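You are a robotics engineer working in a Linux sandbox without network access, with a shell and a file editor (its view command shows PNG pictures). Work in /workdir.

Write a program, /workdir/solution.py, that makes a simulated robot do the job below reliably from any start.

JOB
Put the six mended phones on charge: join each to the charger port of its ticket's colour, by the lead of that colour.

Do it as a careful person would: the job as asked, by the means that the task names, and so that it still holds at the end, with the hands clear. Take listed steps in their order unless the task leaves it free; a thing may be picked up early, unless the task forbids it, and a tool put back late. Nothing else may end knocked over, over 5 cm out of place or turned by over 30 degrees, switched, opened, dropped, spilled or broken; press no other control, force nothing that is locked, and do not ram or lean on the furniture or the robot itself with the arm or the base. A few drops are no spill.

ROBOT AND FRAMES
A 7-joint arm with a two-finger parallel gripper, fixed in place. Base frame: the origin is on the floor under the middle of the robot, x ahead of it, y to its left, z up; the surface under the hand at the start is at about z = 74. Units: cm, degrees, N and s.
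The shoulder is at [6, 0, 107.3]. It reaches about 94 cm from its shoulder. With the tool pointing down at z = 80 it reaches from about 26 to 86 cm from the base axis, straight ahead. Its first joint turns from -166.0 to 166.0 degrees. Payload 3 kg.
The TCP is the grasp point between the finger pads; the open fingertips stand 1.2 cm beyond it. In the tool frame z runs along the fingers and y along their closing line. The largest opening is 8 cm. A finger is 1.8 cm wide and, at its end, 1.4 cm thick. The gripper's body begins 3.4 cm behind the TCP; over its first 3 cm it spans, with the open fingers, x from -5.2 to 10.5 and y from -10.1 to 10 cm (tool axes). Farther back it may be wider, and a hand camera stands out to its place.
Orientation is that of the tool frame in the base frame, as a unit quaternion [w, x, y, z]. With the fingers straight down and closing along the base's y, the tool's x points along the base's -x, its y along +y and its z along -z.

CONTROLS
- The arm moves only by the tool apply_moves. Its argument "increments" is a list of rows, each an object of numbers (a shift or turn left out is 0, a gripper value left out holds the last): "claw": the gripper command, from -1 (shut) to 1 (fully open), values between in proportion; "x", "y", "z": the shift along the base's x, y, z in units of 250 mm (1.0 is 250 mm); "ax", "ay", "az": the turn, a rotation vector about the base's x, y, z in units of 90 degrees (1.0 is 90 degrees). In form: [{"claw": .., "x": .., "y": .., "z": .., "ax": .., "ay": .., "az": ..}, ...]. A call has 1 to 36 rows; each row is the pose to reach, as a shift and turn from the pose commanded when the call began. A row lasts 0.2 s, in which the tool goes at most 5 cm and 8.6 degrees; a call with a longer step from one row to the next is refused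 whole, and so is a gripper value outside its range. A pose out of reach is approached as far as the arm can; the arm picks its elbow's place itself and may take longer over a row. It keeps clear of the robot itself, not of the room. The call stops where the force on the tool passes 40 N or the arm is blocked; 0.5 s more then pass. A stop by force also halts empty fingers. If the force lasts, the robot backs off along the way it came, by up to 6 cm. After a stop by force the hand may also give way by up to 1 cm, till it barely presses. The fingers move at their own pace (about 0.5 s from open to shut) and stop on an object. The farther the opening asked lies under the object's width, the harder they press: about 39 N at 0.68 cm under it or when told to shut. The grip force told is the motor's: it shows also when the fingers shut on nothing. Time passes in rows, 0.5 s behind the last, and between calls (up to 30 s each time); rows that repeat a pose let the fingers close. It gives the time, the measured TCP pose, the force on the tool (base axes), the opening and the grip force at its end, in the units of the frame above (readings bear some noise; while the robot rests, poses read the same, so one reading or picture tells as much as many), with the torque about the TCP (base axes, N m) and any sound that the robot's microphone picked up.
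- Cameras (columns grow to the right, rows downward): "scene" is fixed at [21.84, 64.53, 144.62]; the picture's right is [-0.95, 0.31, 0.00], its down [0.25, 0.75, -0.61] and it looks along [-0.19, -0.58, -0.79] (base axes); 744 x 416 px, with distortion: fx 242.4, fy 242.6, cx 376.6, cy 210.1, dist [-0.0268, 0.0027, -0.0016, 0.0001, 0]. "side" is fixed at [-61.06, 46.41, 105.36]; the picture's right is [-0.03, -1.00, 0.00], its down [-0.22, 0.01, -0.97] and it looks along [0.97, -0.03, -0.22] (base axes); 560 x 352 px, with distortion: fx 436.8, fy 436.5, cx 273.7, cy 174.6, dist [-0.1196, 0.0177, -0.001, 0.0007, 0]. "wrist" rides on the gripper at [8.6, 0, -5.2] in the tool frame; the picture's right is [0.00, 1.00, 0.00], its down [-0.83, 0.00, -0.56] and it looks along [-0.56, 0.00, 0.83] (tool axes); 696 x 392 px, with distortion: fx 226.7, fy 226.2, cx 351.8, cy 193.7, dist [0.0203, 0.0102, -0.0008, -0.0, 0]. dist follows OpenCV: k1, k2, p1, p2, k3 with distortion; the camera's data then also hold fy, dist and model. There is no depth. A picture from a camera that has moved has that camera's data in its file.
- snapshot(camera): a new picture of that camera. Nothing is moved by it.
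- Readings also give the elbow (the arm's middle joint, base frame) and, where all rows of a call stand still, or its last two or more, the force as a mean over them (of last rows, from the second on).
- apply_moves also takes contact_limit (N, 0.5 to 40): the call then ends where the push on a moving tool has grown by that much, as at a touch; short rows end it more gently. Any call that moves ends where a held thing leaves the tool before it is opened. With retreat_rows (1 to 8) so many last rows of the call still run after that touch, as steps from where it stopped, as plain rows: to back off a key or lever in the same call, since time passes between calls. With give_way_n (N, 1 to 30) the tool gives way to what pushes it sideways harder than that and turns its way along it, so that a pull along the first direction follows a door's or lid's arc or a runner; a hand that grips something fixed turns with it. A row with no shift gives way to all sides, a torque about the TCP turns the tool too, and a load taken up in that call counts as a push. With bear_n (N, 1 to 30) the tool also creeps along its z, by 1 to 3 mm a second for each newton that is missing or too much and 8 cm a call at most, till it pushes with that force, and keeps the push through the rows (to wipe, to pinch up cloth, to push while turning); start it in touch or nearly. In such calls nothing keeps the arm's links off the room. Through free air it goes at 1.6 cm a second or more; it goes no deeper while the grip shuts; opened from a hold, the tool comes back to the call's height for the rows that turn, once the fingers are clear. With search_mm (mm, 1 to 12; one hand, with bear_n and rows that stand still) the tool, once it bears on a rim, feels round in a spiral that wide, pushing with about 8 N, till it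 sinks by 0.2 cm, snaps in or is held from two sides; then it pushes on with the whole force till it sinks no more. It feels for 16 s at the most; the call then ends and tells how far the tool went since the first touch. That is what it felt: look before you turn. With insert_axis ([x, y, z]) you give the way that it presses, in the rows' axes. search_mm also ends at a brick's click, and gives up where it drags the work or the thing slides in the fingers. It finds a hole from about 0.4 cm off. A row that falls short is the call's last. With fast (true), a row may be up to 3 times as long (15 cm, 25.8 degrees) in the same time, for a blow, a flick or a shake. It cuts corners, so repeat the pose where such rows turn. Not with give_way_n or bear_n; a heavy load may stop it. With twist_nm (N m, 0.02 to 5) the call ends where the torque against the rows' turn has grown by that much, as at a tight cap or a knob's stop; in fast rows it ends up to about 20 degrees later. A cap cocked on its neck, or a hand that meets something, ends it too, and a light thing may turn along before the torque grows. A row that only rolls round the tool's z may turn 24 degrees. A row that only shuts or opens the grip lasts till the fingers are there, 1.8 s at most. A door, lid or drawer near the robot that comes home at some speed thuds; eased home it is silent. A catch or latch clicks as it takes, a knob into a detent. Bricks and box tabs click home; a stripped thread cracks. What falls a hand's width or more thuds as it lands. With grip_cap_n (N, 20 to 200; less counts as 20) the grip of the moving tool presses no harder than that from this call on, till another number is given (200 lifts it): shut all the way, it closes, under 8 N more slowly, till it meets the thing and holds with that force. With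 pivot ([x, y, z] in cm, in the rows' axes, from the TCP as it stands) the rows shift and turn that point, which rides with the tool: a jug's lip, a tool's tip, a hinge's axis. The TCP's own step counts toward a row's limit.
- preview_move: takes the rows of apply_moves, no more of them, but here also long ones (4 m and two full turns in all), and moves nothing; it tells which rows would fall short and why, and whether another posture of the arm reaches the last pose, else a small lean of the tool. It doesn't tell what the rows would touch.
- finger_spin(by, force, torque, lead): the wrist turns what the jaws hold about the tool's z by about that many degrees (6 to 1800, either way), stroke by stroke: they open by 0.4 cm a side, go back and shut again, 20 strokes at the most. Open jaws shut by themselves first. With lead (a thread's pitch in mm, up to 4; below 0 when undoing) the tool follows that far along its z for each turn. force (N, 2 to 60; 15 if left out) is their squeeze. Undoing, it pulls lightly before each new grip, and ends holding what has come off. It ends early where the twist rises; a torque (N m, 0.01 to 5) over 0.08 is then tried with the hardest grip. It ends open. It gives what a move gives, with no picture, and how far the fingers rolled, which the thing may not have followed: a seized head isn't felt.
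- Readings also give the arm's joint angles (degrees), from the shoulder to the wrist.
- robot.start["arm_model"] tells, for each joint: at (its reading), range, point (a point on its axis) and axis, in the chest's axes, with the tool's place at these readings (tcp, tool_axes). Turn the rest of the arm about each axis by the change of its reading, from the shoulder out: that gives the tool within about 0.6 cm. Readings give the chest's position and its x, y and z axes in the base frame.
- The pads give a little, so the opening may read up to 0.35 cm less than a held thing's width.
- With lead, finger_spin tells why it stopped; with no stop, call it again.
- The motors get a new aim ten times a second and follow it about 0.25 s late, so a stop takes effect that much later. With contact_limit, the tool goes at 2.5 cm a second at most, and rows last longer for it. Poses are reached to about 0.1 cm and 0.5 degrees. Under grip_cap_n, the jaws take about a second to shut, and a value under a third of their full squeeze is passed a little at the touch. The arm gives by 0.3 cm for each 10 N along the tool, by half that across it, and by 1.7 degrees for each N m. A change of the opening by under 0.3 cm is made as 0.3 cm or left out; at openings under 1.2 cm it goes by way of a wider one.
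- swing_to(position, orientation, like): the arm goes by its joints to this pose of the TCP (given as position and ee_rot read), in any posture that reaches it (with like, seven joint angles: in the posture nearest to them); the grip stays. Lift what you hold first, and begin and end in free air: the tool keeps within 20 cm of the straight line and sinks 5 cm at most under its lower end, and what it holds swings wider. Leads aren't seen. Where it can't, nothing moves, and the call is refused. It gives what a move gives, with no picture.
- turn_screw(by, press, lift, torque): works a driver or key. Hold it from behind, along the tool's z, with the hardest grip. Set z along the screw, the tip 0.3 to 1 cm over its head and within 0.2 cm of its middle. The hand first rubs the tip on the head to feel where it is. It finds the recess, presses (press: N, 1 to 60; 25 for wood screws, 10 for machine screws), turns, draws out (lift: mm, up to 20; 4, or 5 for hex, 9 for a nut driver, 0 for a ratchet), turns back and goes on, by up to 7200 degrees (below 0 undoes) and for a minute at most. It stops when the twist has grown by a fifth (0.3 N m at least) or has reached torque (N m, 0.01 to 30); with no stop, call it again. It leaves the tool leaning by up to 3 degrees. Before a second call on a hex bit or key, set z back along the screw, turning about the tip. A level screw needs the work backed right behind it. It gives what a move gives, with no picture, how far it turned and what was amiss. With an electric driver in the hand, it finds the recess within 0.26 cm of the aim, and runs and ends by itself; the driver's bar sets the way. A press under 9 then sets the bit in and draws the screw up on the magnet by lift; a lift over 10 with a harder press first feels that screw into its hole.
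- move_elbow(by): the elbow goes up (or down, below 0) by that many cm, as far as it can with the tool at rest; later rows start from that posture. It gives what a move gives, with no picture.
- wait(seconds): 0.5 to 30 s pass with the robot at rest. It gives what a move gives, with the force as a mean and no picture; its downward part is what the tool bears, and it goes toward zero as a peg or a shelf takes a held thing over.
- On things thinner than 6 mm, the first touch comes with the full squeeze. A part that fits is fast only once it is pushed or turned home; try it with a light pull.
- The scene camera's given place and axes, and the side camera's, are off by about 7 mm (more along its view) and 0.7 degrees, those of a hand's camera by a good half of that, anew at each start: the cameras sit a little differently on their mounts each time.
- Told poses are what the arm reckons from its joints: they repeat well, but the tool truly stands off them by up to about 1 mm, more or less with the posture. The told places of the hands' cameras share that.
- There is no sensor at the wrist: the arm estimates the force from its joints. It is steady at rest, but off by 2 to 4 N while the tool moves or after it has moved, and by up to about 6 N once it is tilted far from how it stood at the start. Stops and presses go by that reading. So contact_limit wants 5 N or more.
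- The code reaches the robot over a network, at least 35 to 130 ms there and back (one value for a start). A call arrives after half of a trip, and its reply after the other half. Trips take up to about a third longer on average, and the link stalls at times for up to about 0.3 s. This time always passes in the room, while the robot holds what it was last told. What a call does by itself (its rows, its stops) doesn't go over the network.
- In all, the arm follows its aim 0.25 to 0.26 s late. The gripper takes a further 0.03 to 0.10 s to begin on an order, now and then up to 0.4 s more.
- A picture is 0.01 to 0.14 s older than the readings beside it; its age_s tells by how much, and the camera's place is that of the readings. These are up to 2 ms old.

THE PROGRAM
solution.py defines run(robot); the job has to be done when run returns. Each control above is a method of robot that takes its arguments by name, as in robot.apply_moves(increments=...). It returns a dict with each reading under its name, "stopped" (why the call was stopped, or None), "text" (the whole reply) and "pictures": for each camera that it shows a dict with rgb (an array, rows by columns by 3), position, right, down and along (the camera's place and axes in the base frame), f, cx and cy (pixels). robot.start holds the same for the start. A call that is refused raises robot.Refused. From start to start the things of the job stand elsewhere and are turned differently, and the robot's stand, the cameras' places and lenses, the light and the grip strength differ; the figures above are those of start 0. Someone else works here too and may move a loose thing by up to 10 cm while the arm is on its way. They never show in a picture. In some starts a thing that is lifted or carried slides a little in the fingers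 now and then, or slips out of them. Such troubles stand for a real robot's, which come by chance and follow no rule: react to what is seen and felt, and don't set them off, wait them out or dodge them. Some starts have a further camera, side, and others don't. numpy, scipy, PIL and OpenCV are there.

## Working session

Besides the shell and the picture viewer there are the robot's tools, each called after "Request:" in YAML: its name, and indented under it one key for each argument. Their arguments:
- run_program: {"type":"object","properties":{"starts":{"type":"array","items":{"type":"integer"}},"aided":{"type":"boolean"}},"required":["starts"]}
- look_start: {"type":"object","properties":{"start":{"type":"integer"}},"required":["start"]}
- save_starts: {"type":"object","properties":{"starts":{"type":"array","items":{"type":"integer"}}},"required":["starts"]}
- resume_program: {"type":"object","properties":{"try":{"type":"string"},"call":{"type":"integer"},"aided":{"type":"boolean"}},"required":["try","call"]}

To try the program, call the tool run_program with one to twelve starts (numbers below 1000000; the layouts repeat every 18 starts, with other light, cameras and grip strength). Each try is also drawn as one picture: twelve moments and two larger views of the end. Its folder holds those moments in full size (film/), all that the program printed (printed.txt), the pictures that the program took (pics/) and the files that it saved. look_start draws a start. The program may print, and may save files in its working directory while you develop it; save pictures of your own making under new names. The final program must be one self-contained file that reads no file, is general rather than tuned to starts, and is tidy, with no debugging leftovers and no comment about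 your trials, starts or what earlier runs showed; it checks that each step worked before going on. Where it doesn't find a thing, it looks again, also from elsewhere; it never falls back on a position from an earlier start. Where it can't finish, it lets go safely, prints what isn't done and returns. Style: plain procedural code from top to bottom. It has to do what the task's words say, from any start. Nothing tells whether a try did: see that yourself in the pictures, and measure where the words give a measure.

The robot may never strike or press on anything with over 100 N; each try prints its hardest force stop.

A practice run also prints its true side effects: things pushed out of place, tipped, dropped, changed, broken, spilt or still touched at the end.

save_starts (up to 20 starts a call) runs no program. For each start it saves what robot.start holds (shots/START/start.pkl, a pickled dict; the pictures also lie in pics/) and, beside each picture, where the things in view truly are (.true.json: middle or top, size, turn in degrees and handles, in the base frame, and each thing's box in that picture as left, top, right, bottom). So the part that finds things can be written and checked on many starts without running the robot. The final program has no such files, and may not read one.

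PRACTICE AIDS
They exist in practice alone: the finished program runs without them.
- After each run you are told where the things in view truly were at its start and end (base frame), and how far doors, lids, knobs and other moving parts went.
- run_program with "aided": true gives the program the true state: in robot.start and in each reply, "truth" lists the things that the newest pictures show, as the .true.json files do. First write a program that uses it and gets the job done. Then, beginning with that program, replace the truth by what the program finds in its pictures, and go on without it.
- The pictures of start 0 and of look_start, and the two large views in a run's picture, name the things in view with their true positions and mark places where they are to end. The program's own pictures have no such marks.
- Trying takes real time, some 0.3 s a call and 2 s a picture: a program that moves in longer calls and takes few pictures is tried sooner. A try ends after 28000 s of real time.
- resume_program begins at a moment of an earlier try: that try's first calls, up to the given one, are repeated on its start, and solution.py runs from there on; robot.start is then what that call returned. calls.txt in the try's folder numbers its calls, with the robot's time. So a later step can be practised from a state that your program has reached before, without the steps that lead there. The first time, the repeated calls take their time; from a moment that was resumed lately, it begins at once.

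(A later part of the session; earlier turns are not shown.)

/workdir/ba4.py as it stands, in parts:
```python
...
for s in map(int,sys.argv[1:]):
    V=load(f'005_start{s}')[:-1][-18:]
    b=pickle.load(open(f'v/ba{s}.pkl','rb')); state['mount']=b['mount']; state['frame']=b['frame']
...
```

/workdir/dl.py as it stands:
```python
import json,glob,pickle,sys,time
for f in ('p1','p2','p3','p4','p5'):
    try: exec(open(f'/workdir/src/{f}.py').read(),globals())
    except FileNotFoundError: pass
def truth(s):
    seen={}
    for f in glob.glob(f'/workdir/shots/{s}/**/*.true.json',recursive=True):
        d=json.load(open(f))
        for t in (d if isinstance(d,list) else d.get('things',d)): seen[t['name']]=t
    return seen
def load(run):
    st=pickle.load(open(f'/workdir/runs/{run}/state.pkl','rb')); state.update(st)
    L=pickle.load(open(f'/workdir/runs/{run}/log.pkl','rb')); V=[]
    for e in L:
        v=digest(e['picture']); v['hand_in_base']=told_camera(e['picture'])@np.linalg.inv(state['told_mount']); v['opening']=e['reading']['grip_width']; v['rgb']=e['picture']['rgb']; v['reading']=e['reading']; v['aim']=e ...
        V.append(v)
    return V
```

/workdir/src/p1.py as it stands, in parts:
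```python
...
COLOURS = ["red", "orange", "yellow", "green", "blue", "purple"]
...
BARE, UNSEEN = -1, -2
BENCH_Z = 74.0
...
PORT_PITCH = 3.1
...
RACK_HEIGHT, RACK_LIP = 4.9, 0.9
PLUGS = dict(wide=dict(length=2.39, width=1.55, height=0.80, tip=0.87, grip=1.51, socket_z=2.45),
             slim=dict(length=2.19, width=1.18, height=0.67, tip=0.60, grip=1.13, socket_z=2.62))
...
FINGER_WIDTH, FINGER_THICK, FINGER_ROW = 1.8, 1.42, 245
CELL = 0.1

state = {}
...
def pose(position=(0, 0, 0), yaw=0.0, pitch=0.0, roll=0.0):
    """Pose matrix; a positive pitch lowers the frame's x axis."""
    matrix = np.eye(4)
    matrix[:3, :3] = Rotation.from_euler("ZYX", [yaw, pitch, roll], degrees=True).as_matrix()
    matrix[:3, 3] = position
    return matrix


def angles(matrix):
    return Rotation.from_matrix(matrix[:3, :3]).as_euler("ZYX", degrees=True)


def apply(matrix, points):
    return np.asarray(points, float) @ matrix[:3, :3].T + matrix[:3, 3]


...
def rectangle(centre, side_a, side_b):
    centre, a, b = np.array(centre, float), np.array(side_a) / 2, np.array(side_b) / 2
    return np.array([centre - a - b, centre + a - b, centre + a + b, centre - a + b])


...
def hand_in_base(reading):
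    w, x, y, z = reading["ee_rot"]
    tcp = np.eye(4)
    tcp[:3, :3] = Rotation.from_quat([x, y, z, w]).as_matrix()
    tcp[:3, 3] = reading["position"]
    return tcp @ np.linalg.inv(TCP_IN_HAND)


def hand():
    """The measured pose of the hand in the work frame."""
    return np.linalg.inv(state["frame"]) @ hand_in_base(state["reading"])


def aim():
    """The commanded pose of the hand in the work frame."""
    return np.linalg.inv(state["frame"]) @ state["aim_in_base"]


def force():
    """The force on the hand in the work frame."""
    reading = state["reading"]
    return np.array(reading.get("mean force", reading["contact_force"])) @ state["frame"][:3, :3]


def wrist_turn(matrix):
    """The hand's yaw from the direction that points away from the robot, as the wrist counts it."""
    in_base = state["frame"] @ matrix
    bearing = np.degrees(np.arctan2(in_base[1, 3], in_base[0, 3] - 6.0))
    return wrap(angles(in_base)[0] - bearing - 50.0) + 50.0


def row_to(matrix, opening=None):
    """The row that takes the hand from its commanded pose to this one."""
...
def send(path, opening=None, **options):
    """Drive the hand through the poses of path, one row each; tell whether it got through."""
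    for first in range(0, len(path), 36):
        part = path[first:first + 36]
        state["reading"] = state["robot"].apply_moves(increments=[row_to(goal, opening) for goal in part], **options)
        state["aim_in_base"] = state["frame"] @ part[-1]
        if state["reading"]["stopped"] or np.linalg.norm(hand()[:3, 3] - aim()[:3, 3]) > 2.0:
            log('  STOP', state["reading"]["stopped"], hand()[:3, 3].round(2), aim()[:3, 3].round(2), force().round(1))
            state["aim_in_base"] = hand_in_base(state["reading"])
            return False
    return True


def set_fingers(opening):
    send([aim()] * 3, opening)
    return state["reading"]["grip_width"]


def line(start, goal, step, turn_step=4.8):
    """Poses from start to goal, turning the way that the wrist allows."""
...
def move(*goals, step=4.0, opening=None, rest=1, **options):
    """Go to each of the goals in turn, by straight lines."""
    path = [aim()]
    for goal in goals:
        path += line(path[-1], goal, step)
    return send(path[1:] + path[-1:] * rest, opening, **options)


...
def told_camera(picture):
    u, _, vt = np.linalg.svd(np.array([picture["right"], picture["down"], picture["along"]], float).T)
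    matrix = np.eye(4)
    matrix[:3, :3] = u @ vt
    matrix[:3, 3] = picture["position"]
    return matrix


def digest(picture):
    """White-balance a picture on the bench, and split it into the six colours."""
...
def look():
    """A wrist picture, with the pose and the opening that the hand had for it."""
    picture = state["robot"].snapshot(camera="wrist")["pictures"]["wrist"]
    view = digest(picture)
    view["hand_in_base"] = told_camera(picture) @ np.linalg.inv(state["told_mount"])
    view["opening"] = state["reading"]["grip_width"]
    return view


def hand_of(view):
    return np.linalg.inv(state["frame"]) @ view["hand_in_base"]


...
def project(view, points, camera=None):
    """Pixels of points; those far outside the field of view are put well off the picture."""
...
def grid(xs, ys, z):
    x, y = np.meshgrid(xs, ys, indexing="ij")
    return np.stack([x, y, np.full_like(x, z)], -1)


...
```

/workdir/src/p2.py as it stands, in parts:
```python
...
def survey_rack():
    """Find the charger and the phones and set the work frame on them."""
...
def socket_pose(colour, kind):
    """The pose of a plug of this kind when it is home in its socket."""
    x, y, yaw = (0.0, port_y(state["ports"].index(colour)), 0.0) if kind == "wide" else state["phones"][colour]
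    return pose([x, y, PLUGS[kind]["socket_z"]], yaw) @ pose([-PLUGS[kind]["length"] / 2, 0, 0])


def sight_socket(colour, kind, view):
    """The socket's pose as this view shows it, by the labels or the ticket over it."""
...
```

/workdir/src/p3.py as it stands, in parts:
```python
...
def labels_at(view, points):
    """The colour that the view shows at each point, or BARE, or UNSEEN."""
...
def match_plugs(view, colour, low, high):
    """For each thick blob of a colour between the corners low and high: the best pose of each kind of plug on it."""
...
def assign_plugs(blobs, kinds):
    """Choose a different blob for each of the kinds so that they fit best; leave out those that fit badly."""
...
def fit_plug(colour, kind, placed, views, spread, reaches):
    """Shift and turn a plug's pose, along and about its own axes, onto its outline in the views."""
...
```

Request:
run_program:
  starts: [14]

```text
start 14: the program ran to its end; ended at 32 s after 22 calls; force stops 0; side effects: none; picture: runs/006_start14/film.png
truly, at the start (base frame, cm): yellow lead middle [21.5, 50.0, 74.2]; wide yellow plug middle [29.7, 59.4, 74.4], turned -53.0 degrees; slim yellow plug middle [32.8, 55.2, 74.3], turned -53.0 degrees; red lead middle [2.4, 66.3, 74.2]; wide red plug middle [9.9, 76.2, 74.4], turned -49.0 degrees; slim red plug middle [13.3, 72.3, 74.3], turned -49.0 degrees; green lead middle [39.1, 32.1, 74.2]; wide green plug middle [47.1, 41.7, 74.4], turned -52.0 degrees; slim green plug middle [50.2, 37.6, 74.3], turned -52.0 degrees; purple lead middle [11.6, 60.5, 74.2]; wide purple plug middle [20.0, 69.7, 74.4], turned -54.0 degrees; slim purple plug middle [23.0, 65.5, 74.3], turned -54.0 degrees; orange lead middle [47.2, 28.6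, 74.2]; wide orange plug middle [57.7, 35.2, 74.4], turned -70.0 degrees; slim orange plug middle [59.5, 30.3, 74.3], turned -70.0 degrees; blue lead middle [30.8, 38.4, 74.2]
truly, at the end (base frame, cm): yellow lead middle [21.5, 50.0, 74.2]; wide yellow plug middle [29.7, 59.4, 74.4], turned -53.0 degrees; slim yellow plug middle [32.8, 55.2, 74.3], turned -53.0 degrees; red lead middle [2.4, 66.3, 74.2]; wide red plug middle [9.9, 76.2, 74.4], turned -49.0 degrees; slim red plug middle [13.3, 72.3, 74.3], turned -49.0 degrees; green lead middle [39.1, 32.1, 74.2]; wide green plug middle [47.1, 41.7, 74.4], turned -52.0 degrees; slim green plug middle [50.2, 37.6, 74.3], turned -52.0 degrees; purple lead middle [11.6, 60.5, 74.2]; wide purple plug middle [20.0, 69.7, 74.4], turned -54.0 degrees; slim purple plug middle [23.0, 65.5, 74.3], turned -54.0 degrees; orange lead middle [47.2, 28.6, 74.2]; wide orange plug middle [57.7, 35.2, 74.4], turned -70.0 degrees; slim orange plug middle [59.5, 30.3, 74.3], turned -70.0 degrees; blue lead middle [30.8, 38.4, 74.2]
st pose from here)', 'would fall short': 'row 1 (row 1: the arm is stretched; short by 6.2 cm and 1.0 degrees; no clear posture reaches the last pose from here)'}
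-8 -1.5 {'stopped': None, 'text': 'would fall short: row 1 (row 1: the arm is stretched; short by 1.9 cm and 1.0 degrees; no clear posture reaches the last pose from here; it does with the tool turned by [30.0, 0.0, 3.0] degrees about the base axes)', 'would fall short': 'row 1 (row 1: the arm is stretched; short by 1.9 cm and 1.0 degrees; no clear posture reaches the last pose from here; it does with the tool turned by [30.0, 0.0, 3.0] degrees about the base axes)'}
-8 0 {'stopped': None, 'text': 'would fall short: row 1 (row 1: the arm is stretched; short by 3.7 cm and 3.0 degrees; no clear posture reaches the last pose from here)', 'would fall short': 'row 1 (row 1: the arm is stretched; short by 3.7 cm and 3.0 degrees; no clear posture reaches the last pose from here)'}
-16 -1.5 {'stopped': None, 'text': 'every row is in reach', 'every row is in reach': ''}
-16 0 {'stopped': None, 'text': 'would fall short: row 1 (row 1: the arm is stretched; short by 0.6 cm and 1.0 degrees; no clear posture reaches the last pose from here)', 'would fall short': 'row 1 (row 1: the arm is stretched; short by 0.6 cm and 1.0 degrees; no clear posture reaches the last pose from here)'}
-24 -1.5 {'stopped': None, 'text': 'every row is in reach', 'every row is in reach': ''}
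-24 0 {'stopped': None, 'text': 'every row is in reach', 'every row is in reach': ''}
0.9365215301513672 22.5
4.586339950561523 {'stopped': None, 'text': "time_s: 32.1\nposition: [16.84, 69.1, 95.17]\nee_rot: [-0.122, -0.38, 0.915, -0.052]\ncontact_force: [-0.5, -0.7, -0.2]\ntorque: [0.29, -0.16, 0.0]\ngrip_width: 8.0\ngrasp_force: 0.0\njoint angles: [78.6, 42.4, 0.3, 71.5, 8.3, 79.0, 31.3]\nelbow: [11.39, 26.91, 125.1]\njoints allow a turn about the tool's z of: [90.0, -260.0]\nchest position: [-0.0, -0.0, 107.31]\nchest axes: [[1.0, 0.0, 0.0], [0.0, 1.0, 0.0], [0.0, 0.0, 1.0]]", 'time_s': 32.1, 'position': [16.84, 69.1, 95.17], 'ee_rot': [-0.122, -0.38, 0.915, -0.052], 'contact_force': [-0.5, -0.7, -0.2], 'torque': [0.29, -0.16, 0.0], 'grip_width': 8.0, 'grasp_force': 0.0, 'joint angles': [78.6, 42.4, 0.3, 71.5, 8.3, 79.0, 31.3], 'elbow': [11.39, 26.91, 125.1], "joints allow a turn about the tool's z of": [90.0, -260.0], 'chest position': [-0.0, -0.0, 107.31], 'chest axes': [[1.0, 0.0, 0.0], [0.0, 1.0, 0.0], [0.0, 0.0, 1.0]], 'pictures': {}}
```

```bash
cd /workdir && python - <<'E'
exec(open('dl.py').read())
for s in (8,14):
    V=load(f'005_start{s}')
    for v in V[-3:]: print(s,(np.linalg.inv(state['frame'])@v['aim'])[:3,3].round(2),hand_of(v)[:3,3].round(2),v['reading']['stopped'],v['reading']['text'][-200:].replace('\n','|'))
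E
grep -h -i -m3 "heard" -r runs/004_start0/printed.txt | head; grep -n "mean" runs/00[234]_start0/printed.txt | head -3
```

```text
8 [-4.  23.6  4. ] [-4.03 23.59  4.03] None 2.3, 43.6]|elbow: [11.01, 30.91, 116.69]|joints allow a turn about the tool's z of: [90.0, -270.0]|chest position: [-0.01, -0.0, 107.29]|chest axes: [[1.0, 0.0, 0.0], [0.0, 1.0, 0.0], [0.0, 0.0, 1.0]]
8 [-4.  32.2  4. ] [-4.15 31.29  3.99] None  short by 0.9 cm and 0.0 degrees)|joints allow a turn about the tool's z of: [80.0, -260.0]|chest position: [-0.01, -0.0, 107.29]|chest axes: [[1.0, 0.0001, 0.0], [-0.0001, 1.0, 0.0], [0.0, 0.0, 1.0]]
8 [-15.   0.  10.] [-15.08  -0.86  10.03] None 9.9, 26.4]|elbow: [11.71, 16.6, 134.81]|joints allow a turn about the tool's z of: [120.0, -270.0]|chest position: [-0.01, -0.0, 107.29]|chest axes: [[1.0, 0.0, 0.0], [0.0, 1.0, 0.0], [0.0, 0.0, 1.0]]
14 [-4.  23.6  4. ] [-3.99 23.59  3.93] None 54.4, 33.1]|elbow: [11.51, 31.2, 115.19]|joints allow a turn about the tool's z of: [100.0, -260.0]|chest position: [-0.0, -0.0, 107.31]|chest axes: [[1.0, 0.0, 0.0], [0.0, 1.0, 0.0], [0.0, 0.0, 1.0]]
14 [-4.  32.2  4. ] [-4.02 30.24  4.01] None retched; short by 1.9 cm and 0.0 degrees)|joints allow a turn about the tool's z of: [80.0, -250.0]|chest position: [-0.0, -0.0, 107.31]|chest axes: [[1.0, 0.0, 0.0], [0.0, 1.0, 0.0], [0.0, 0.0, 1.0]]
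14 [-15.   0.  10.] [-15.    -1.9    9.97] None 32.0, 15.7]|elbow: [13.61, 17.59, 133.8]|joints allow a turn about the tool's z of: [140.0, -270.0]|chest position: [-0.0, -0.0, 107.31]|chest axes: [[1.0, 0.0, 0.0], [0.0, 1.0, 0.0], [0.0, 0.0, 1.0]]
in -0.2 23.2 [-0.85 32.27 77.64] [-10.5  -3.1  -0.9] 1.1 39.4 ['heard: snap']
in -0.6 60.5 [-0.89  1.53 77.28] [-10.6  -2.1   0.9] 1.51 39.2 ['heard: snap']
in -0.4 98.5 [-0.96 -1.57 77.34] [-16.8  -2.7   4.3] 1.51 38.7 ['heard: snap']
runs/003_start0/printed.txt:3:up 7.8 [-5.15 10.79 75.35] [ 1.1 -0.4  0.5] [-0.05, 0.14, 0.01] 3.39 0.0 ['mean force: [1.0, 0.57, 0.68]']
runs/003_start0/printed.txt:4:shut 9.3 [-5.1  10.68 75.32] [ 0.1 -0.1 -0.6] [-0.01, 0.01, -0.01] 1.51 39.4 ['mean force: [0.32, 0.2, -0.3]']
runs/003_start0/printed.txt:6:lift 10.8 [-5.08 10.73 78.99] [-0.1 -0.5 -1. ] [0.17, 0.02, 0.03] 1.51 39.1 ['mean force: [0.2, -0.82, -1.07]']
```

```bash
cd /workdir && python - <<'E'
s=open('src/p1.py').read()
s=s.replace('''if state["reading"]["stopped"] or np.linalg.norm(hand()[:3, 3] - aim()[:3, 3]) > 2.0:''','''if state["reading"]["stopped"] or "short by" in state["reading"]["text"]:''')
s=s.replace('''def set_fingers(''','''def in_reach(matrix):
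    return "would fall short" not in state["robot"].preview_move(increments=[row_to(matrix)])


def set_fingers(''')
s=s.replace('''    view["opening"] = state["reading"]["grip_width"]
''','''    state["aim_in_base"] = view["hand_in_base"]
''').replace('''"""A wrist picture, with the pose and the opening that the hand had for it."""''','''"""A wrist picture with the pose that the hand, at rest in free air, had for it."""''')
open('src/p1.py','w').write(s)
E
cat > src/p4.py <<'E'
# ---------------------------------------------------------------- finding a plug and a way to take it

def name(plug):
    return f"{plug['kind']} {COLOURS[plug['colour']]} plug"


def leaned(matrix, angle):
    """The pose with the fingers leaned away from the robot by that angle."""
    outward = matrix[:2, 3] - np.linalg.inv(state["frame"])[:2, 3]
    axis = np.array([outward[1], -outward[0], 0.0]) / np.linalg.norm(outward)
    result = matrix.copy()
    result[:3, :3] = Rotation.from_rotvec(axis * angle, degrees=True).as_matrix() @ matrix[:3, :3]
    return result


def look_from(goal):
    """Take a picture from this pose, leaning the hand where the arm is too short for it."""
    options = (leaned(goal, angle) for angle in (0, 8, 16))
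    goal = next((option for option in options if in_reach(option)), leaned(goal, 16))
    move(goal, opening=8.0, rest=2)
    return look()


def rise(height):
    here = aim()
    if here[2, 3] < height:
        move(pose([0, 0, height - here[2, 3]]) @ here, step=2.0, rest=0)


def survey_bench(wide):
    """Pictures of the bench in front of the rack, each with the corners of the part that it shows best."""
    stations = [(-11, -18, -48, -8), (-11, 0, -10, 10), (-11, 18, 8, 48)]
    if wide:
        stations += [(-17, 32, 16, 52), (-20, 0, -18, 18), (-17, -30, -52, -16)]
    elif aim()[1, 3] > 0:
        stations.reverse()
    rise(CARRY_HEIGHT)
    return [(look_from(pose([x, y, 20], 0, 15)), (-34, right), (-1, left)) for x, y, right, left in stations]


def loose_plugs(survey):
    """The plugs that lie on the bench, of the leads that are not yet joined at both ends."""
    plugs = []
    for colour in range(len(COLOURS)):
        kinds = [kind for kind in PLUGS if (colour, kind) not in state["home"]]
        if kinds:
            blobs = [blob for view, low, high in survey for blob in match_plugs(view, colour, low, high)]
            plugs += assign_plugs(blobs, kinds)
    return plugs


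def facing(placed):
    """The level pose over a plug, pointing its way or, where the wrist can't, the other way."""
    level = pose([placed[0, 3], placed[1, 3], 0], np.degrees(np.arctan2(placed[1, 0], placed[0, 0])))
    return level if WRIST_RANGE[0] < wrist_turn(level) < WRIST_RANGE[1] else level @ pose(yaw=180)


def inspect(plug):
    """Look at a plug from two sides and fit its pose anew; give the views, or None if it isn't there."""
    for _ in range(3):
        level = facing(plug["pose"])
        sides = [level @ pose(yaw=turn) @ pose([1.5, 0, 7.0]) for turn in (-50, 50)]
        sides = [side for side in sides if WRIST_RANGE[0] < wrist_turn(side) < WRIST_RANGE[1]
                 and abs(wrist_turn(side) - wrist_turn(level)) < 90]
        side = min(sides, key=lambda option: abs(apply(option, [-10, 0, 0])[1]))
        views = [look_from(side), look_from(level @ pose([1.5, 0, 6.5]))]
        blobs = match_plugs(views[1], plug["colour"], level[:2, 3] - 10, level[:2, 3] + 10)
        fitting = [blob[plug["kind"]] for blob in blobs
                   if blob[plug["kind"]]["score"] > max(0.3, max(other["score"] for other in blob.values()) - 0.1)]
        if not fitting:
            log('  not there', [{k: round(float(v['score']), 2) for k, v in b.items()} for b in blobs])
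            return None
        found = max(fitting, key=lambda it: it["score"] - 0.03 * np.linalg.norm((it["pose"] - level)[:2, 3]))
        plug["pose"], support = fit_plug(plug["colour"], plug["kind"], found["pose"], views,
                                         [0.4, 0.4, 0.3, 8, 10, 10], [8, 6, 4, 3, 2, 2])
        change = np.linalg.inv(level) @ facing(plug["pose"])
        log('  inspect', plug["pose"][:3, 3].round(2), angles(plug["pose"]).round(), support.round(2), round(float(found['score']), 2))
        if support.min() > 0.3 and np.linalg.norm(change[:2, 3]) < 2.0 and abs(angles(change)[0]) < 25:
            return views
    return None


def obstacles(plug, views, level, others):
    """Maps in the level frame over a plug: where anything stands, and where other leads do."""
    xs, ys = np.arange(-70, 71) * CELL, np.arange(-45, 46) * CELL
    taken, foreign = np.zeros((2, len(xs), len(ys)), bool)
    for z in np.arange(0.2, 3.3, 0.3):
        first, second = (labels_at(view, apply(level, grid(xs, ys, z))) for view in views)
        solid = (first == second) & (first >= 0)
        if z < 0.3:
            solid |= (first != BARE) & (second != BARE) & (np.maximum(first, second) >= 0)
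        taken |= solid
        foreign |= solid & (first != plug["colour"]) & (second != plug["colour"])
    cells = apply(level, grid(xs, ys, 0.0))
    for other in [plug] + others:
        local, size = apply(np.linalg.inv(other["pose"]), cells + [0, 0, other["pose"][2, 3]]), PLUGS[other["kind"]]
        taken |= ((np.abs(local[..., 0] - size["tip"] / 2) < (size["length"] + size["tip"]) / 2)
                  & (np.abs(local[..., 1]) < size["width"] / 2 - 0.1) & (np.abs(local[..., 2]) < 0.5))
    return np.float32(taken) + 10.0 * (cells[..., 0] > -RACK_LIP), np.float32(foreign)


def area(image, back, front, right, left):
    """The sum of a map from obstacles() over a rectangle, in square cm."""
    i, k, j, m = np.round(np.array([back, front, right, left]) / CELL).astype(int) + [70, 71, 45, 46]
    return float(image[max(i, 0):max(k, 0), max(j, 0):max(m, 0)].sum()) * CELL ** 2


def finger_area(image, first, last, side, opening, margin):
    """What the two fingers cover on their way along the plug from first to last."""
    back, front = min(first, last) - FINGER_WIDTH / 2 - margin, max(first, last) + FINGER_WIDTH / 2 + margin
    inner, outer = opening / 2 - margin, opening / 2 + FINGER_THICK + margin
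    return area(image, back, front, side + inner, side + outer) + area(image, back, front, side - outer, side - inner)


def plan_grasp(taken, foreign, width, holds):
    """Choose where the fingers come down, and where along the plug they close after sliding there."""
    best = None
    for (rank, hold), play in itertools.product(enumerate(holds), (0.55, 0.9, 1.3)):
        opening = width + play
        for entry in np.r_[hold, np.arange(-5.0, 5.1, 0.25)]:
            pushed = finger_area(taken, entry, hold, 0.0, opening, 0.0)
            caught = area(foreign, hold - 1.0, hold + 1.0, -opening / 2, opening / 2)
            base = pushed + 0.5 * caught + 0.15 * rank + 0.2 * abs(play - 0.9) + abs(entry - hold) * (0.1 if entry > hold else 0.4)
            for gap, side in [(opening, 0.0), (opening, 0.15), (opening, -0.15), (1.25, 0.0), (0.0, 0.0), (0.0, 0.8), (0.0, -0.8)]:
                cost = (base + 20.0 * finger_area(taken, entry, entry, side, gap, 0.05)
                        + 2.0 * finger_area(taken, entry, entry, side, gap, 0.2) + 0.3 * (gap != opening) + 0.3 * abs(side))
                if best is None or cost < best["cost"]:
                    best = dict(cost=cost, hold=hold, opening=opening, entry=entry, gap=gap, side=side)
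    return best


def hand_is_clear(matrix):
    """Whether the hand's body stays off the bench and the rack."""
    underside = np.vstack([grid(np.linspace(-5.2, 5.2, 5), np.linspace(-10, 10, 11), 4.6).reshape(-1, 3),
                           [[-10.4, -2.2, 5.2], [-10.4, 2.2, 5.2]]])
    x, y, z = apply(matrix, underside).T
    floor = np.where(x < -0.5, 1.0, np.where(np.abs(y) < 3.3 * PORT_PITCH, RACK_HEIGHT, 3.9))
    return bool((z > floor).all())


def low_pose(level, lean, tilt, opening):
    """The hand's pose over a level pose, pitched by lean and tilted back from the rack, with its fingers at the bench."""
    matrix = level @ pose(pitch=-lean)
    matrix[:3, :3] = pose(pitch=-tilt)[:3, :3] @ matrix[:3, :3]
    tips = rectangle([0, 0, 0], [FINGER_WIDTH, 0, 0], [0, opening + 2 * FINGER_THICK, 0])
    matrix[2, 3] += TIP_GAP - apply(matrix, tips)[:, 2].min()
    return matrix


def needed_lean(colour, kind):
    """The least lean of the hand at which the arm reaches this socket with room to push."""
    beyond = pose([0.8, 0, -0.4]) @ socket_pose(colour, kind)
    return next((lean for lean in range(3, 21, 3) if in_reach(beyond @ pose(pitch=-lean))), 21)


# ---------------------------------------------------------------- taking, carrying and plugging in

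def take(plug, views, others):
    """Grip a plug from above and lift it; give its pose in the hand, or None with the hand empty."""
    size, level = PLUGS[plug["kind"]], facing(plug["pose"])
    way = np.sign(level[:3, 0] @ plug["pose"][:3, 0])
    on_edge = abs(plug["pose"][2, 1]) > 0.75
    width = size["height"] if on_edge else abs(plug["pose"][2, 1]) * 0.5 * size["height"] + size["width"]
    taken, foreign = obstacles(plug, views, level, others)
    plan = plan_grasp(taken, foreign, width, way * (size["length"] / 2 - np.array([1.35, 1.65, 1.95])))
    over = level @ pose([plan["hold"], 0, 0])
    least = needed_lean(plug["colour"], plug["kind"])
    options = ((low_pose(over, lean, tilt, plan["opening"]), lean, tilt)
               for lean in (least, max(least, 12), 20, 3, -10) for tilt in (0, 3, 6))
    grasp, lean, tilt = next((option for option in options if hand_is_clear(option[0]) and in_reach(option[0])), (None, 0, 0))
    log('  plan', {k: round(float(v), 2) for k, v in plan.items()}, 'lean', lean, tilt, 'way', way, 'edge', on_edge)
    dump('obst', taken, foreign, plan)
    if grasp is None:
        return None

    def along(x, y=0.0, z=0.0):
        return pose(level[:3, :3] @ [x - plan["hold"], y, z]) @ grasp

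    move(along(plan["entry"], plan["side"], 5.0), along(plan["entry"], plan["side"], 3.0), opening=plan["gap"], rest=2)
    if not move(along(plan["entry"], plan["side"]), step=0.5, contact_limit=7) and hand()[2, 3] > grasp[2, 3] + 0.2:
        return None
    if plan["entry"] != plan["hold"] or plan["side"]:
        move(along(plan["entry"]), opening=plan["opening"], rest=2)
        if not move(grasp, step=0.5, contact_limit=8):
            return None
    grip = set_fingers(0.0)
    log('  grip', grip, hand()[:3, 3].round(2), force().round(1))
    if not 0.4 < grip < size["grip"] + 0.25:
        set_fingers(plan["opening"] + 0.4)
        return None
    held = np.linalg.inv(hand()) @ plug["pose"]
    held = pose([held[0, 3], 0, held[2, 3]], 0.0 if way > 0 else 180.0, angles(held)[1], 90.0 * on_edge)
    dump('grip', plug, held)
    front = (plan["hold"], 2.4) if way > 0 else (-2.4, plan["hold"])
    if area(foreign, *front, -width / 2, width / 2) > 0.08:
        move(along(plan["hold"] - 2.5 * way, 0, 0.05), step=0.5, rest=0, contact_limit=8)
    move(pose([min(0.0, -4.5 - aim()[0, 3]), 0, 3.0]) @ aim(), step=1.0, rest=0, contact_limit=10)
    return held


def carry(goal):
    """Lift what the hand holds, take it over and lower it to goal; tell whether the lead let it get there."""
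    start = aim()
    height = np.clip(0.5 * np.linalg.norm((goal - start)[:2, 3]), 5.0, CARRY_HEIGHT)
    stations = [pose([0, 0, max(0.0, height - it[2, 3])]) @ it for it in (start, goal)]
    return move(*stations, goal, step=2.0, rest=2, contact_limit=9)


def check_hold(plug, held, view):
    """The plug's pose in the hand as the view shows it, or None if it is not fit to be plugged in."""
    size = PLUGS[plug["kind"]]
    placed, support = fit_plug(plug["colour"], plug["kind"], hand_of(view) @ held, [view],
                               [0.3, 0.1, 0.1, 2, 5, 0.5], [10, 7, 4, 3, 2, 2])
    seen = np.linalg.inv(hand_of(view)) @ placed
    nose = labels_at(view, apply(placed, grid(np.arange(0.0, size["length"] / 2 + size["tip"], 0.05),
                                              np.linspace(-0.3, 0.3, 7), size["height"] / 2)))
    covered = np.mean((nose >= 0) & (nose != plug["colour"]))
    log('  held', held[:3, 3].round(2), angles(held).round(1), '->', seen[:3, 3].round(2), angles(seen).round(1), support.round(2), 'cov', round(covered, 2))
    if support[0] < 0.35 or abs(state["reading"]["grip_width"] - size["grip"]) > 0.15:
        return None
    return seen


def put_down(plug, held, survey):
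    """Lay the held plug flat on the nearest bare patch of the bench."""
    xs, ys = np.arange(-26.0, 0.0, 0.2), np.arange(-40.0, 40.0, 0.2)
    seen = np.array([labels_at(view, grid(xs, ys, 0.2)) for view, _, _ in survey])
    busy = np.float32((seen >= 0).any(0) & (seen != plug["colour"]).all(0))
    places = grid(xs, ys, 0.0)
    cost = 200 * cv2.blur(busy, (35, 35)) + np.linalg.norm(places[..., :2] - aim()[:2, 3], axis=2)
    cost += 100.0 * ((places[..., 0] > -6) | (places[..., 0] < -21) | (np.abs(places[..., 1]) > 33))
    other = (plug["colour"], "slim" if plug["kind"] == "wide" else "wide")
    if other in state["home"]:
        cost += 10.0 * np.maximum(np.linalg.norm(places - socket_pose(*other)[:3, 3], axis=2) - 28.0, 0.0)
    place = places[np.unravel_index(cost.argmin(), cost.shape)]
    yaw, pitch, roll = angles(held)
    goal = low_pose(pose(place, 0.0 if abs(yaw) < 90 else 150.0), np.clip(pitch, -15, 20) * (1 if abs(yaw) < 90 else -1), 0, 1.5)
    log('  put down', place.round(1))
    carry(pose([0, 0, 2.0]) @ goal)
    move(pose([0, 0, goal[2, 3] - aim()[2, 3]]) @ aim(), step=0.5, contact_limit=7)
    set_fingers(3.0)


def push_home(plug, seated):
    """Push the held plug along its axis to the hand pose seated, and on till it snaps in."""
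    size = PLUGS[plug["kind"]]
    clear = pose([-size["tip"] - 0.35, 0, 0]) @ seated
    move(pose([0, 0, 1.3]) @ clear, step=1.0, rest=0, contact_limit=10)
    move(clear, step=0.4, rest=3, contact_limit=12)
    rest = force()
    trace = []
    for depth in np.arange(-size["tip"] + 0.1, 1.3, 0.15):
        through = send([pose([depth, 0, 0]) @ seated] * 2)
        push, gap = rest - force(), (seated - hand())[0, 3]
        snapped = "snap" in state["reading"]["text"]
        trace.append((round(depth, 2), round(gap, 2), push.round().astype(int).tolist()))
        if snapped or not through or push[0] > (22 if gap > size["tip"] - 0.2 else 32):
            break
    log('  push', snapped, rest.round(1), (hand() - seated)[:3, 3].round(2), ' '.join(f'{a}:{b}:{c}' for a, b, c in trace).replace(', ', ','))
    if snapped:
        move(pose(hand()[:3, 3] - aim()[:3, 3]) @ aim(), rest=2)
    else:
        move(clear, step=0.4)
    return snapped


def plug_in(plug, held):
    """Carry the held plug to its socket and push it home; tell whether it snapped in."""
    socket = socket_pose(plug["colour"], plug["kind"])
    for attempt in range(3):
        if not carry(pose([-4.0, 0, 1.3]) @ socket @ np.linalg.inv(held)):
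            return False
        view = look()
        held = check_hold(plug, held, view)
        if held is None:
            return False
        socket = sight_socket(plug["colour"], plug["kind"], view)
        if push_home(plug, socket @ np.linalg.inv(held)):
            set_fingers(PLUGS[plug["kind"]]["grip"] + (0.33 if plug["kind"] == "wide" else 0.8))
            move(aim() @ pose([0, 0, 3.0]), step=0.5, rest=0)
            return True
    return False


E
cat > src/p5.py <<'E'
# ---------------------------------------------------------------- the job

def choose(plugs):
    """The next plug: finish a begun lead, else begin the lead that will bury the fewest loose plugs."""
    def cost(plug):
        colour = plug["colour"]
        ends = sorted(socket_pose(colour, kind)[1, 3] for kind in PLUGS)
        depth = 22.0 - 0.35 * (ends[1] - ends[0])
        buried = sum(ends[0] - 3 < other["pose"][1, 3] < ends[1] + 3 and other["pose"][0, 3] > -depth
                     for other in plugs if other["colour"] != colour)
        begun = any((colour, kind) in state["home"] for kind in PLUGS)
        trip = np.linalg.norm((socket_pose(colour, plug["kind"]) - plug["pose"])[:2, 3])
        return buried + 0.05 * (ends[1] - ends[0]) + 0.01 * trip - 20 * begun + 1.5 * state["tries"].get(name(plug), 0) ** 2
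    return min(plugs, key=cost)


def run(robot):
    state.update(robot=robot, reading=robot.start, frame=pose([0, 0, BENCH_Z]), aim_in_base=hand_in_base(robot.start),
                 home=set(), tries={})
    state["told_mount"] = np.linalg.inv(hand_in_base(robot.start)) @ told_camera(robot.start["pictures"]["wrist"])
    state["mount"] = state["told_mount"]
    if not survey_rack():
        print("Not done: the charger was not found.")
        return
    missed = 0
    for turn in range(24):
        if len(state["home"]) == 12 or missed > 2:
            break
        survey = survey_bench(wide=missed > 0)
        plugs = loose_plugs(survey)
        dump('survey', survey, plugs)
        missed = 0 if plugs else missed + 1
        if not plugs:
            continue
        plug = choose(plugs)
        log(turn, name(plug), 'of', len(plugs), plug["pose"][:3, 3].round(1), angles(plug["pose"]).round(), 't', state["reading"]["time_s"])
        state["tries"][name(plug)] = state["tries"].get(name(plug), 0) + 1
        views = inspect(plug)
        held = take(plug, views, [other for other in plugs if other is not plug]) if views else None
        if held is None:
            continue
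        if held[0, 0] > 0 and held[2, 2] > 0.5 and plug_in(plug, held):
            state["home"].add((plug["colour"], plug["kind"]))
        else:
            put_down(plug, held, survey)
    dump('survey', survey_bench(False), [])
    print('home', len(state["home"]), 'turns', turn)
E
cat > src/dev.py <<'E'


import pickle
LOGF=[]
def log(*a):
    LOGF.append(' '.join(str(x) for x in a)); open('log.txt','w').write('\n'.join(LOGF)+'\n')
NUM=[0]
_look=look
def look():
    rb=state['robot']; picture=rb.snapshot(camera='wrist')['pictures']['wrist']
    view=digest(picture); view["hand_in_base"]=told_camera(picture)@np.linalg.inv(state["told_mount"]); state["aim_in_base"]=view["hand_in_base"]
    view['rgb']=picture['rgb']; NUM[0]+=1; view['n']=NUM[0]
    cv2.imwrite(f'w{NUM[0]:03d}.png',picture['rgb'][:,:,::-1])
    pickle.dump(dict(picture={k:v for k,v in picture.items() if k!='rgb'},state={k:v for k,v in state.items() if k in('frame','mount','told_mount','ports','phones','home')},grip=state['reading']['grip_width']),open(f'w{NUM[0]:03d}.pkl','wb'))
    if LOGF: LOGF[-1]+=f' [w{NUM[0]}]'
    return view
def dump(what,*a):
    if what=='survey':
        xs,ys=np.arange(-32,4,0.1),np.arange(-45,45,0.1); im=np.zeros((len(xs),len(ys),3),np.uint8)
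        for view,lo,hi in a[0][:3]:
            px=project(view,grid(xs,ys,0.3)).astype(np.float32); m=(ys>lo[1]+1)&(ys<hi[1]-1)
            im[:,m]=cv2.remap(view['rgb'],px[...,0],px[...,1],cv2.INTER_LINEAR)[:,m,::-1]
        for p in a[1]:
            q=apply(p['pose'],[[0,0,0],[3,0,0]]); q=((q[:,1::-1]-[-45,-32])*10).round().astype(int)
            cv2.line(im,tuple(q[0].tolist()),tuple(q[1].tolist()),(0,0,0) if p['kind']=='wide' else (255,255,255),1)
        cv2.imwrite(f's{NUM[0]:03d}.png',im)
    if what=='obst':
        t,f,p=a; im=np.full(t.shape+(3,),255,np.uint8); im[t>0]=(120,120,120); im[f>0]=(0,0,255); im=cv2.resize(im,None,fx=3,fy=3,interpolation=0)
        for x,s,o,c in((p['entry'],p['side'],p['gap'],(255,0,0)),(p['hold'],0,p['opening'],(0,160,0))):
            for k in(-1,1): cv2.rectangle(im,(int((s+k*o/2+4.55)*30),int((x-.9+7.05)*30)),(int((s+k*(o/2+1.42)+4.55)*30),int((x+.9+7.05)*30)),c,1)
        cv2.imwrite(f'o{NUM[0]:03d}.png',im)
E
python - <<'E'
s=open('/workdir/src/p1.py').read()
s=s.replace('CELL = 0.1\n','WRIST_RANGE = (-100.0, 200.0)\nTIP_GAP, CARRY_HEIGHT = 0.1, 9.0\nCELL = 0.1\n')
open('/workdir/src/p1.py','w').write(s)
E
cat > mk.sh <<'E'
cd /workdir; cat src/p1.py src/p2.py src/p3.py src/p4.py src/p5.py src/dev.py > solution.py; python -c "import solution"
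E
sh mk.sh
```

```text
(no output)
```

Request:
run_program:
  starts: [14]

```text
start 14: the program ran to its end; ended at 1137 s after 799 calls; force stops 0; side effects: none; picture: runs/007_start14/film.png
truly, at the start (base frame, cm): yellow lead middle [21.5, 50.0, 74.2]; wide yellow plug middle [29.7, 59.4, 74.4], turned -53.0 degrees; slim yellow plug middle [32.8, 55.2, 74.3], turned -53.0 degrees; red lead middle [2.4, 66.3, 74.2]; wide red plug middle [9.9, 76.2, 74.4], turned -49.0 degrees; slim red plug middle [13.3, 72.3, 74.3], turned -49.0 degrees; green lead middle [39.1, 32.1, 74.2]; wide green plug middle [47.1, 41.7, 74.4], turned -52.0 degrees; slim green plug middle [50.2, 37.6, 74.3], turned -52.0 degrees; purple lead middle [11.6, 60.5, 74.2]; wide purple plug middle [20.0, 69.7, 74.4], turned -54.0 degrees; slim purple plug middle [23.0, 65.5, 74.3], turned -54.0 degrees; orange lead middle [47.2, 28.6, 74.2]; wide orange plug middle [57.7, 35.2, 74.4], turned -70.0 degrees; slim orange plug middle [59.5, 30.3, 74.3], turned -70.0 degrees; blue lead middle [30.8, 38.4, 74.2]
truly, at the end (base frame, cm): yellow lead middle [22.6, 67.3, 75.6]; wide yellow plug middle [37.9, 61.4, 76.3], turned -47.0 degrees; slim yellow plug middle [16.4, 83.0, 76.6], turned -42.0 degrees; red lead middle [20.6, 64.4, 75.2]; wide red plug middle [33.4, 65.8, 76.4], turned -49.0 degrees; slim red plug middle [22.5, 76.8, 76.6], turned -36.0 degrees; green lead middle [30.3, 55.7, 76.1]; wide green plug middle [40.1, 59.2, 76.4], turned -47.0 degrees; slim green plug middle [28.6, 70.7, 76.6], turned -36.0 degrees; purple lead middle [37.0, 51.1, 76.5]; wide purple plug middle [44.4, 54.8, 76.4], turned -48.0 degrees; slim purple plug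 middle [49.7, 49.8, 76.6], turned -47.0 degrees; orange lead middle [41.3, 51.5, 76.6]; wide orange plug middle [35.7, 63.5, 76.4], turned -44.0 degrees; slim orange plug middle [55.5, 43.8, 76.6], turned -55.0 degrees; blue lead middle [44.0, 42.1, 76.4]
home 12 turns 23
```

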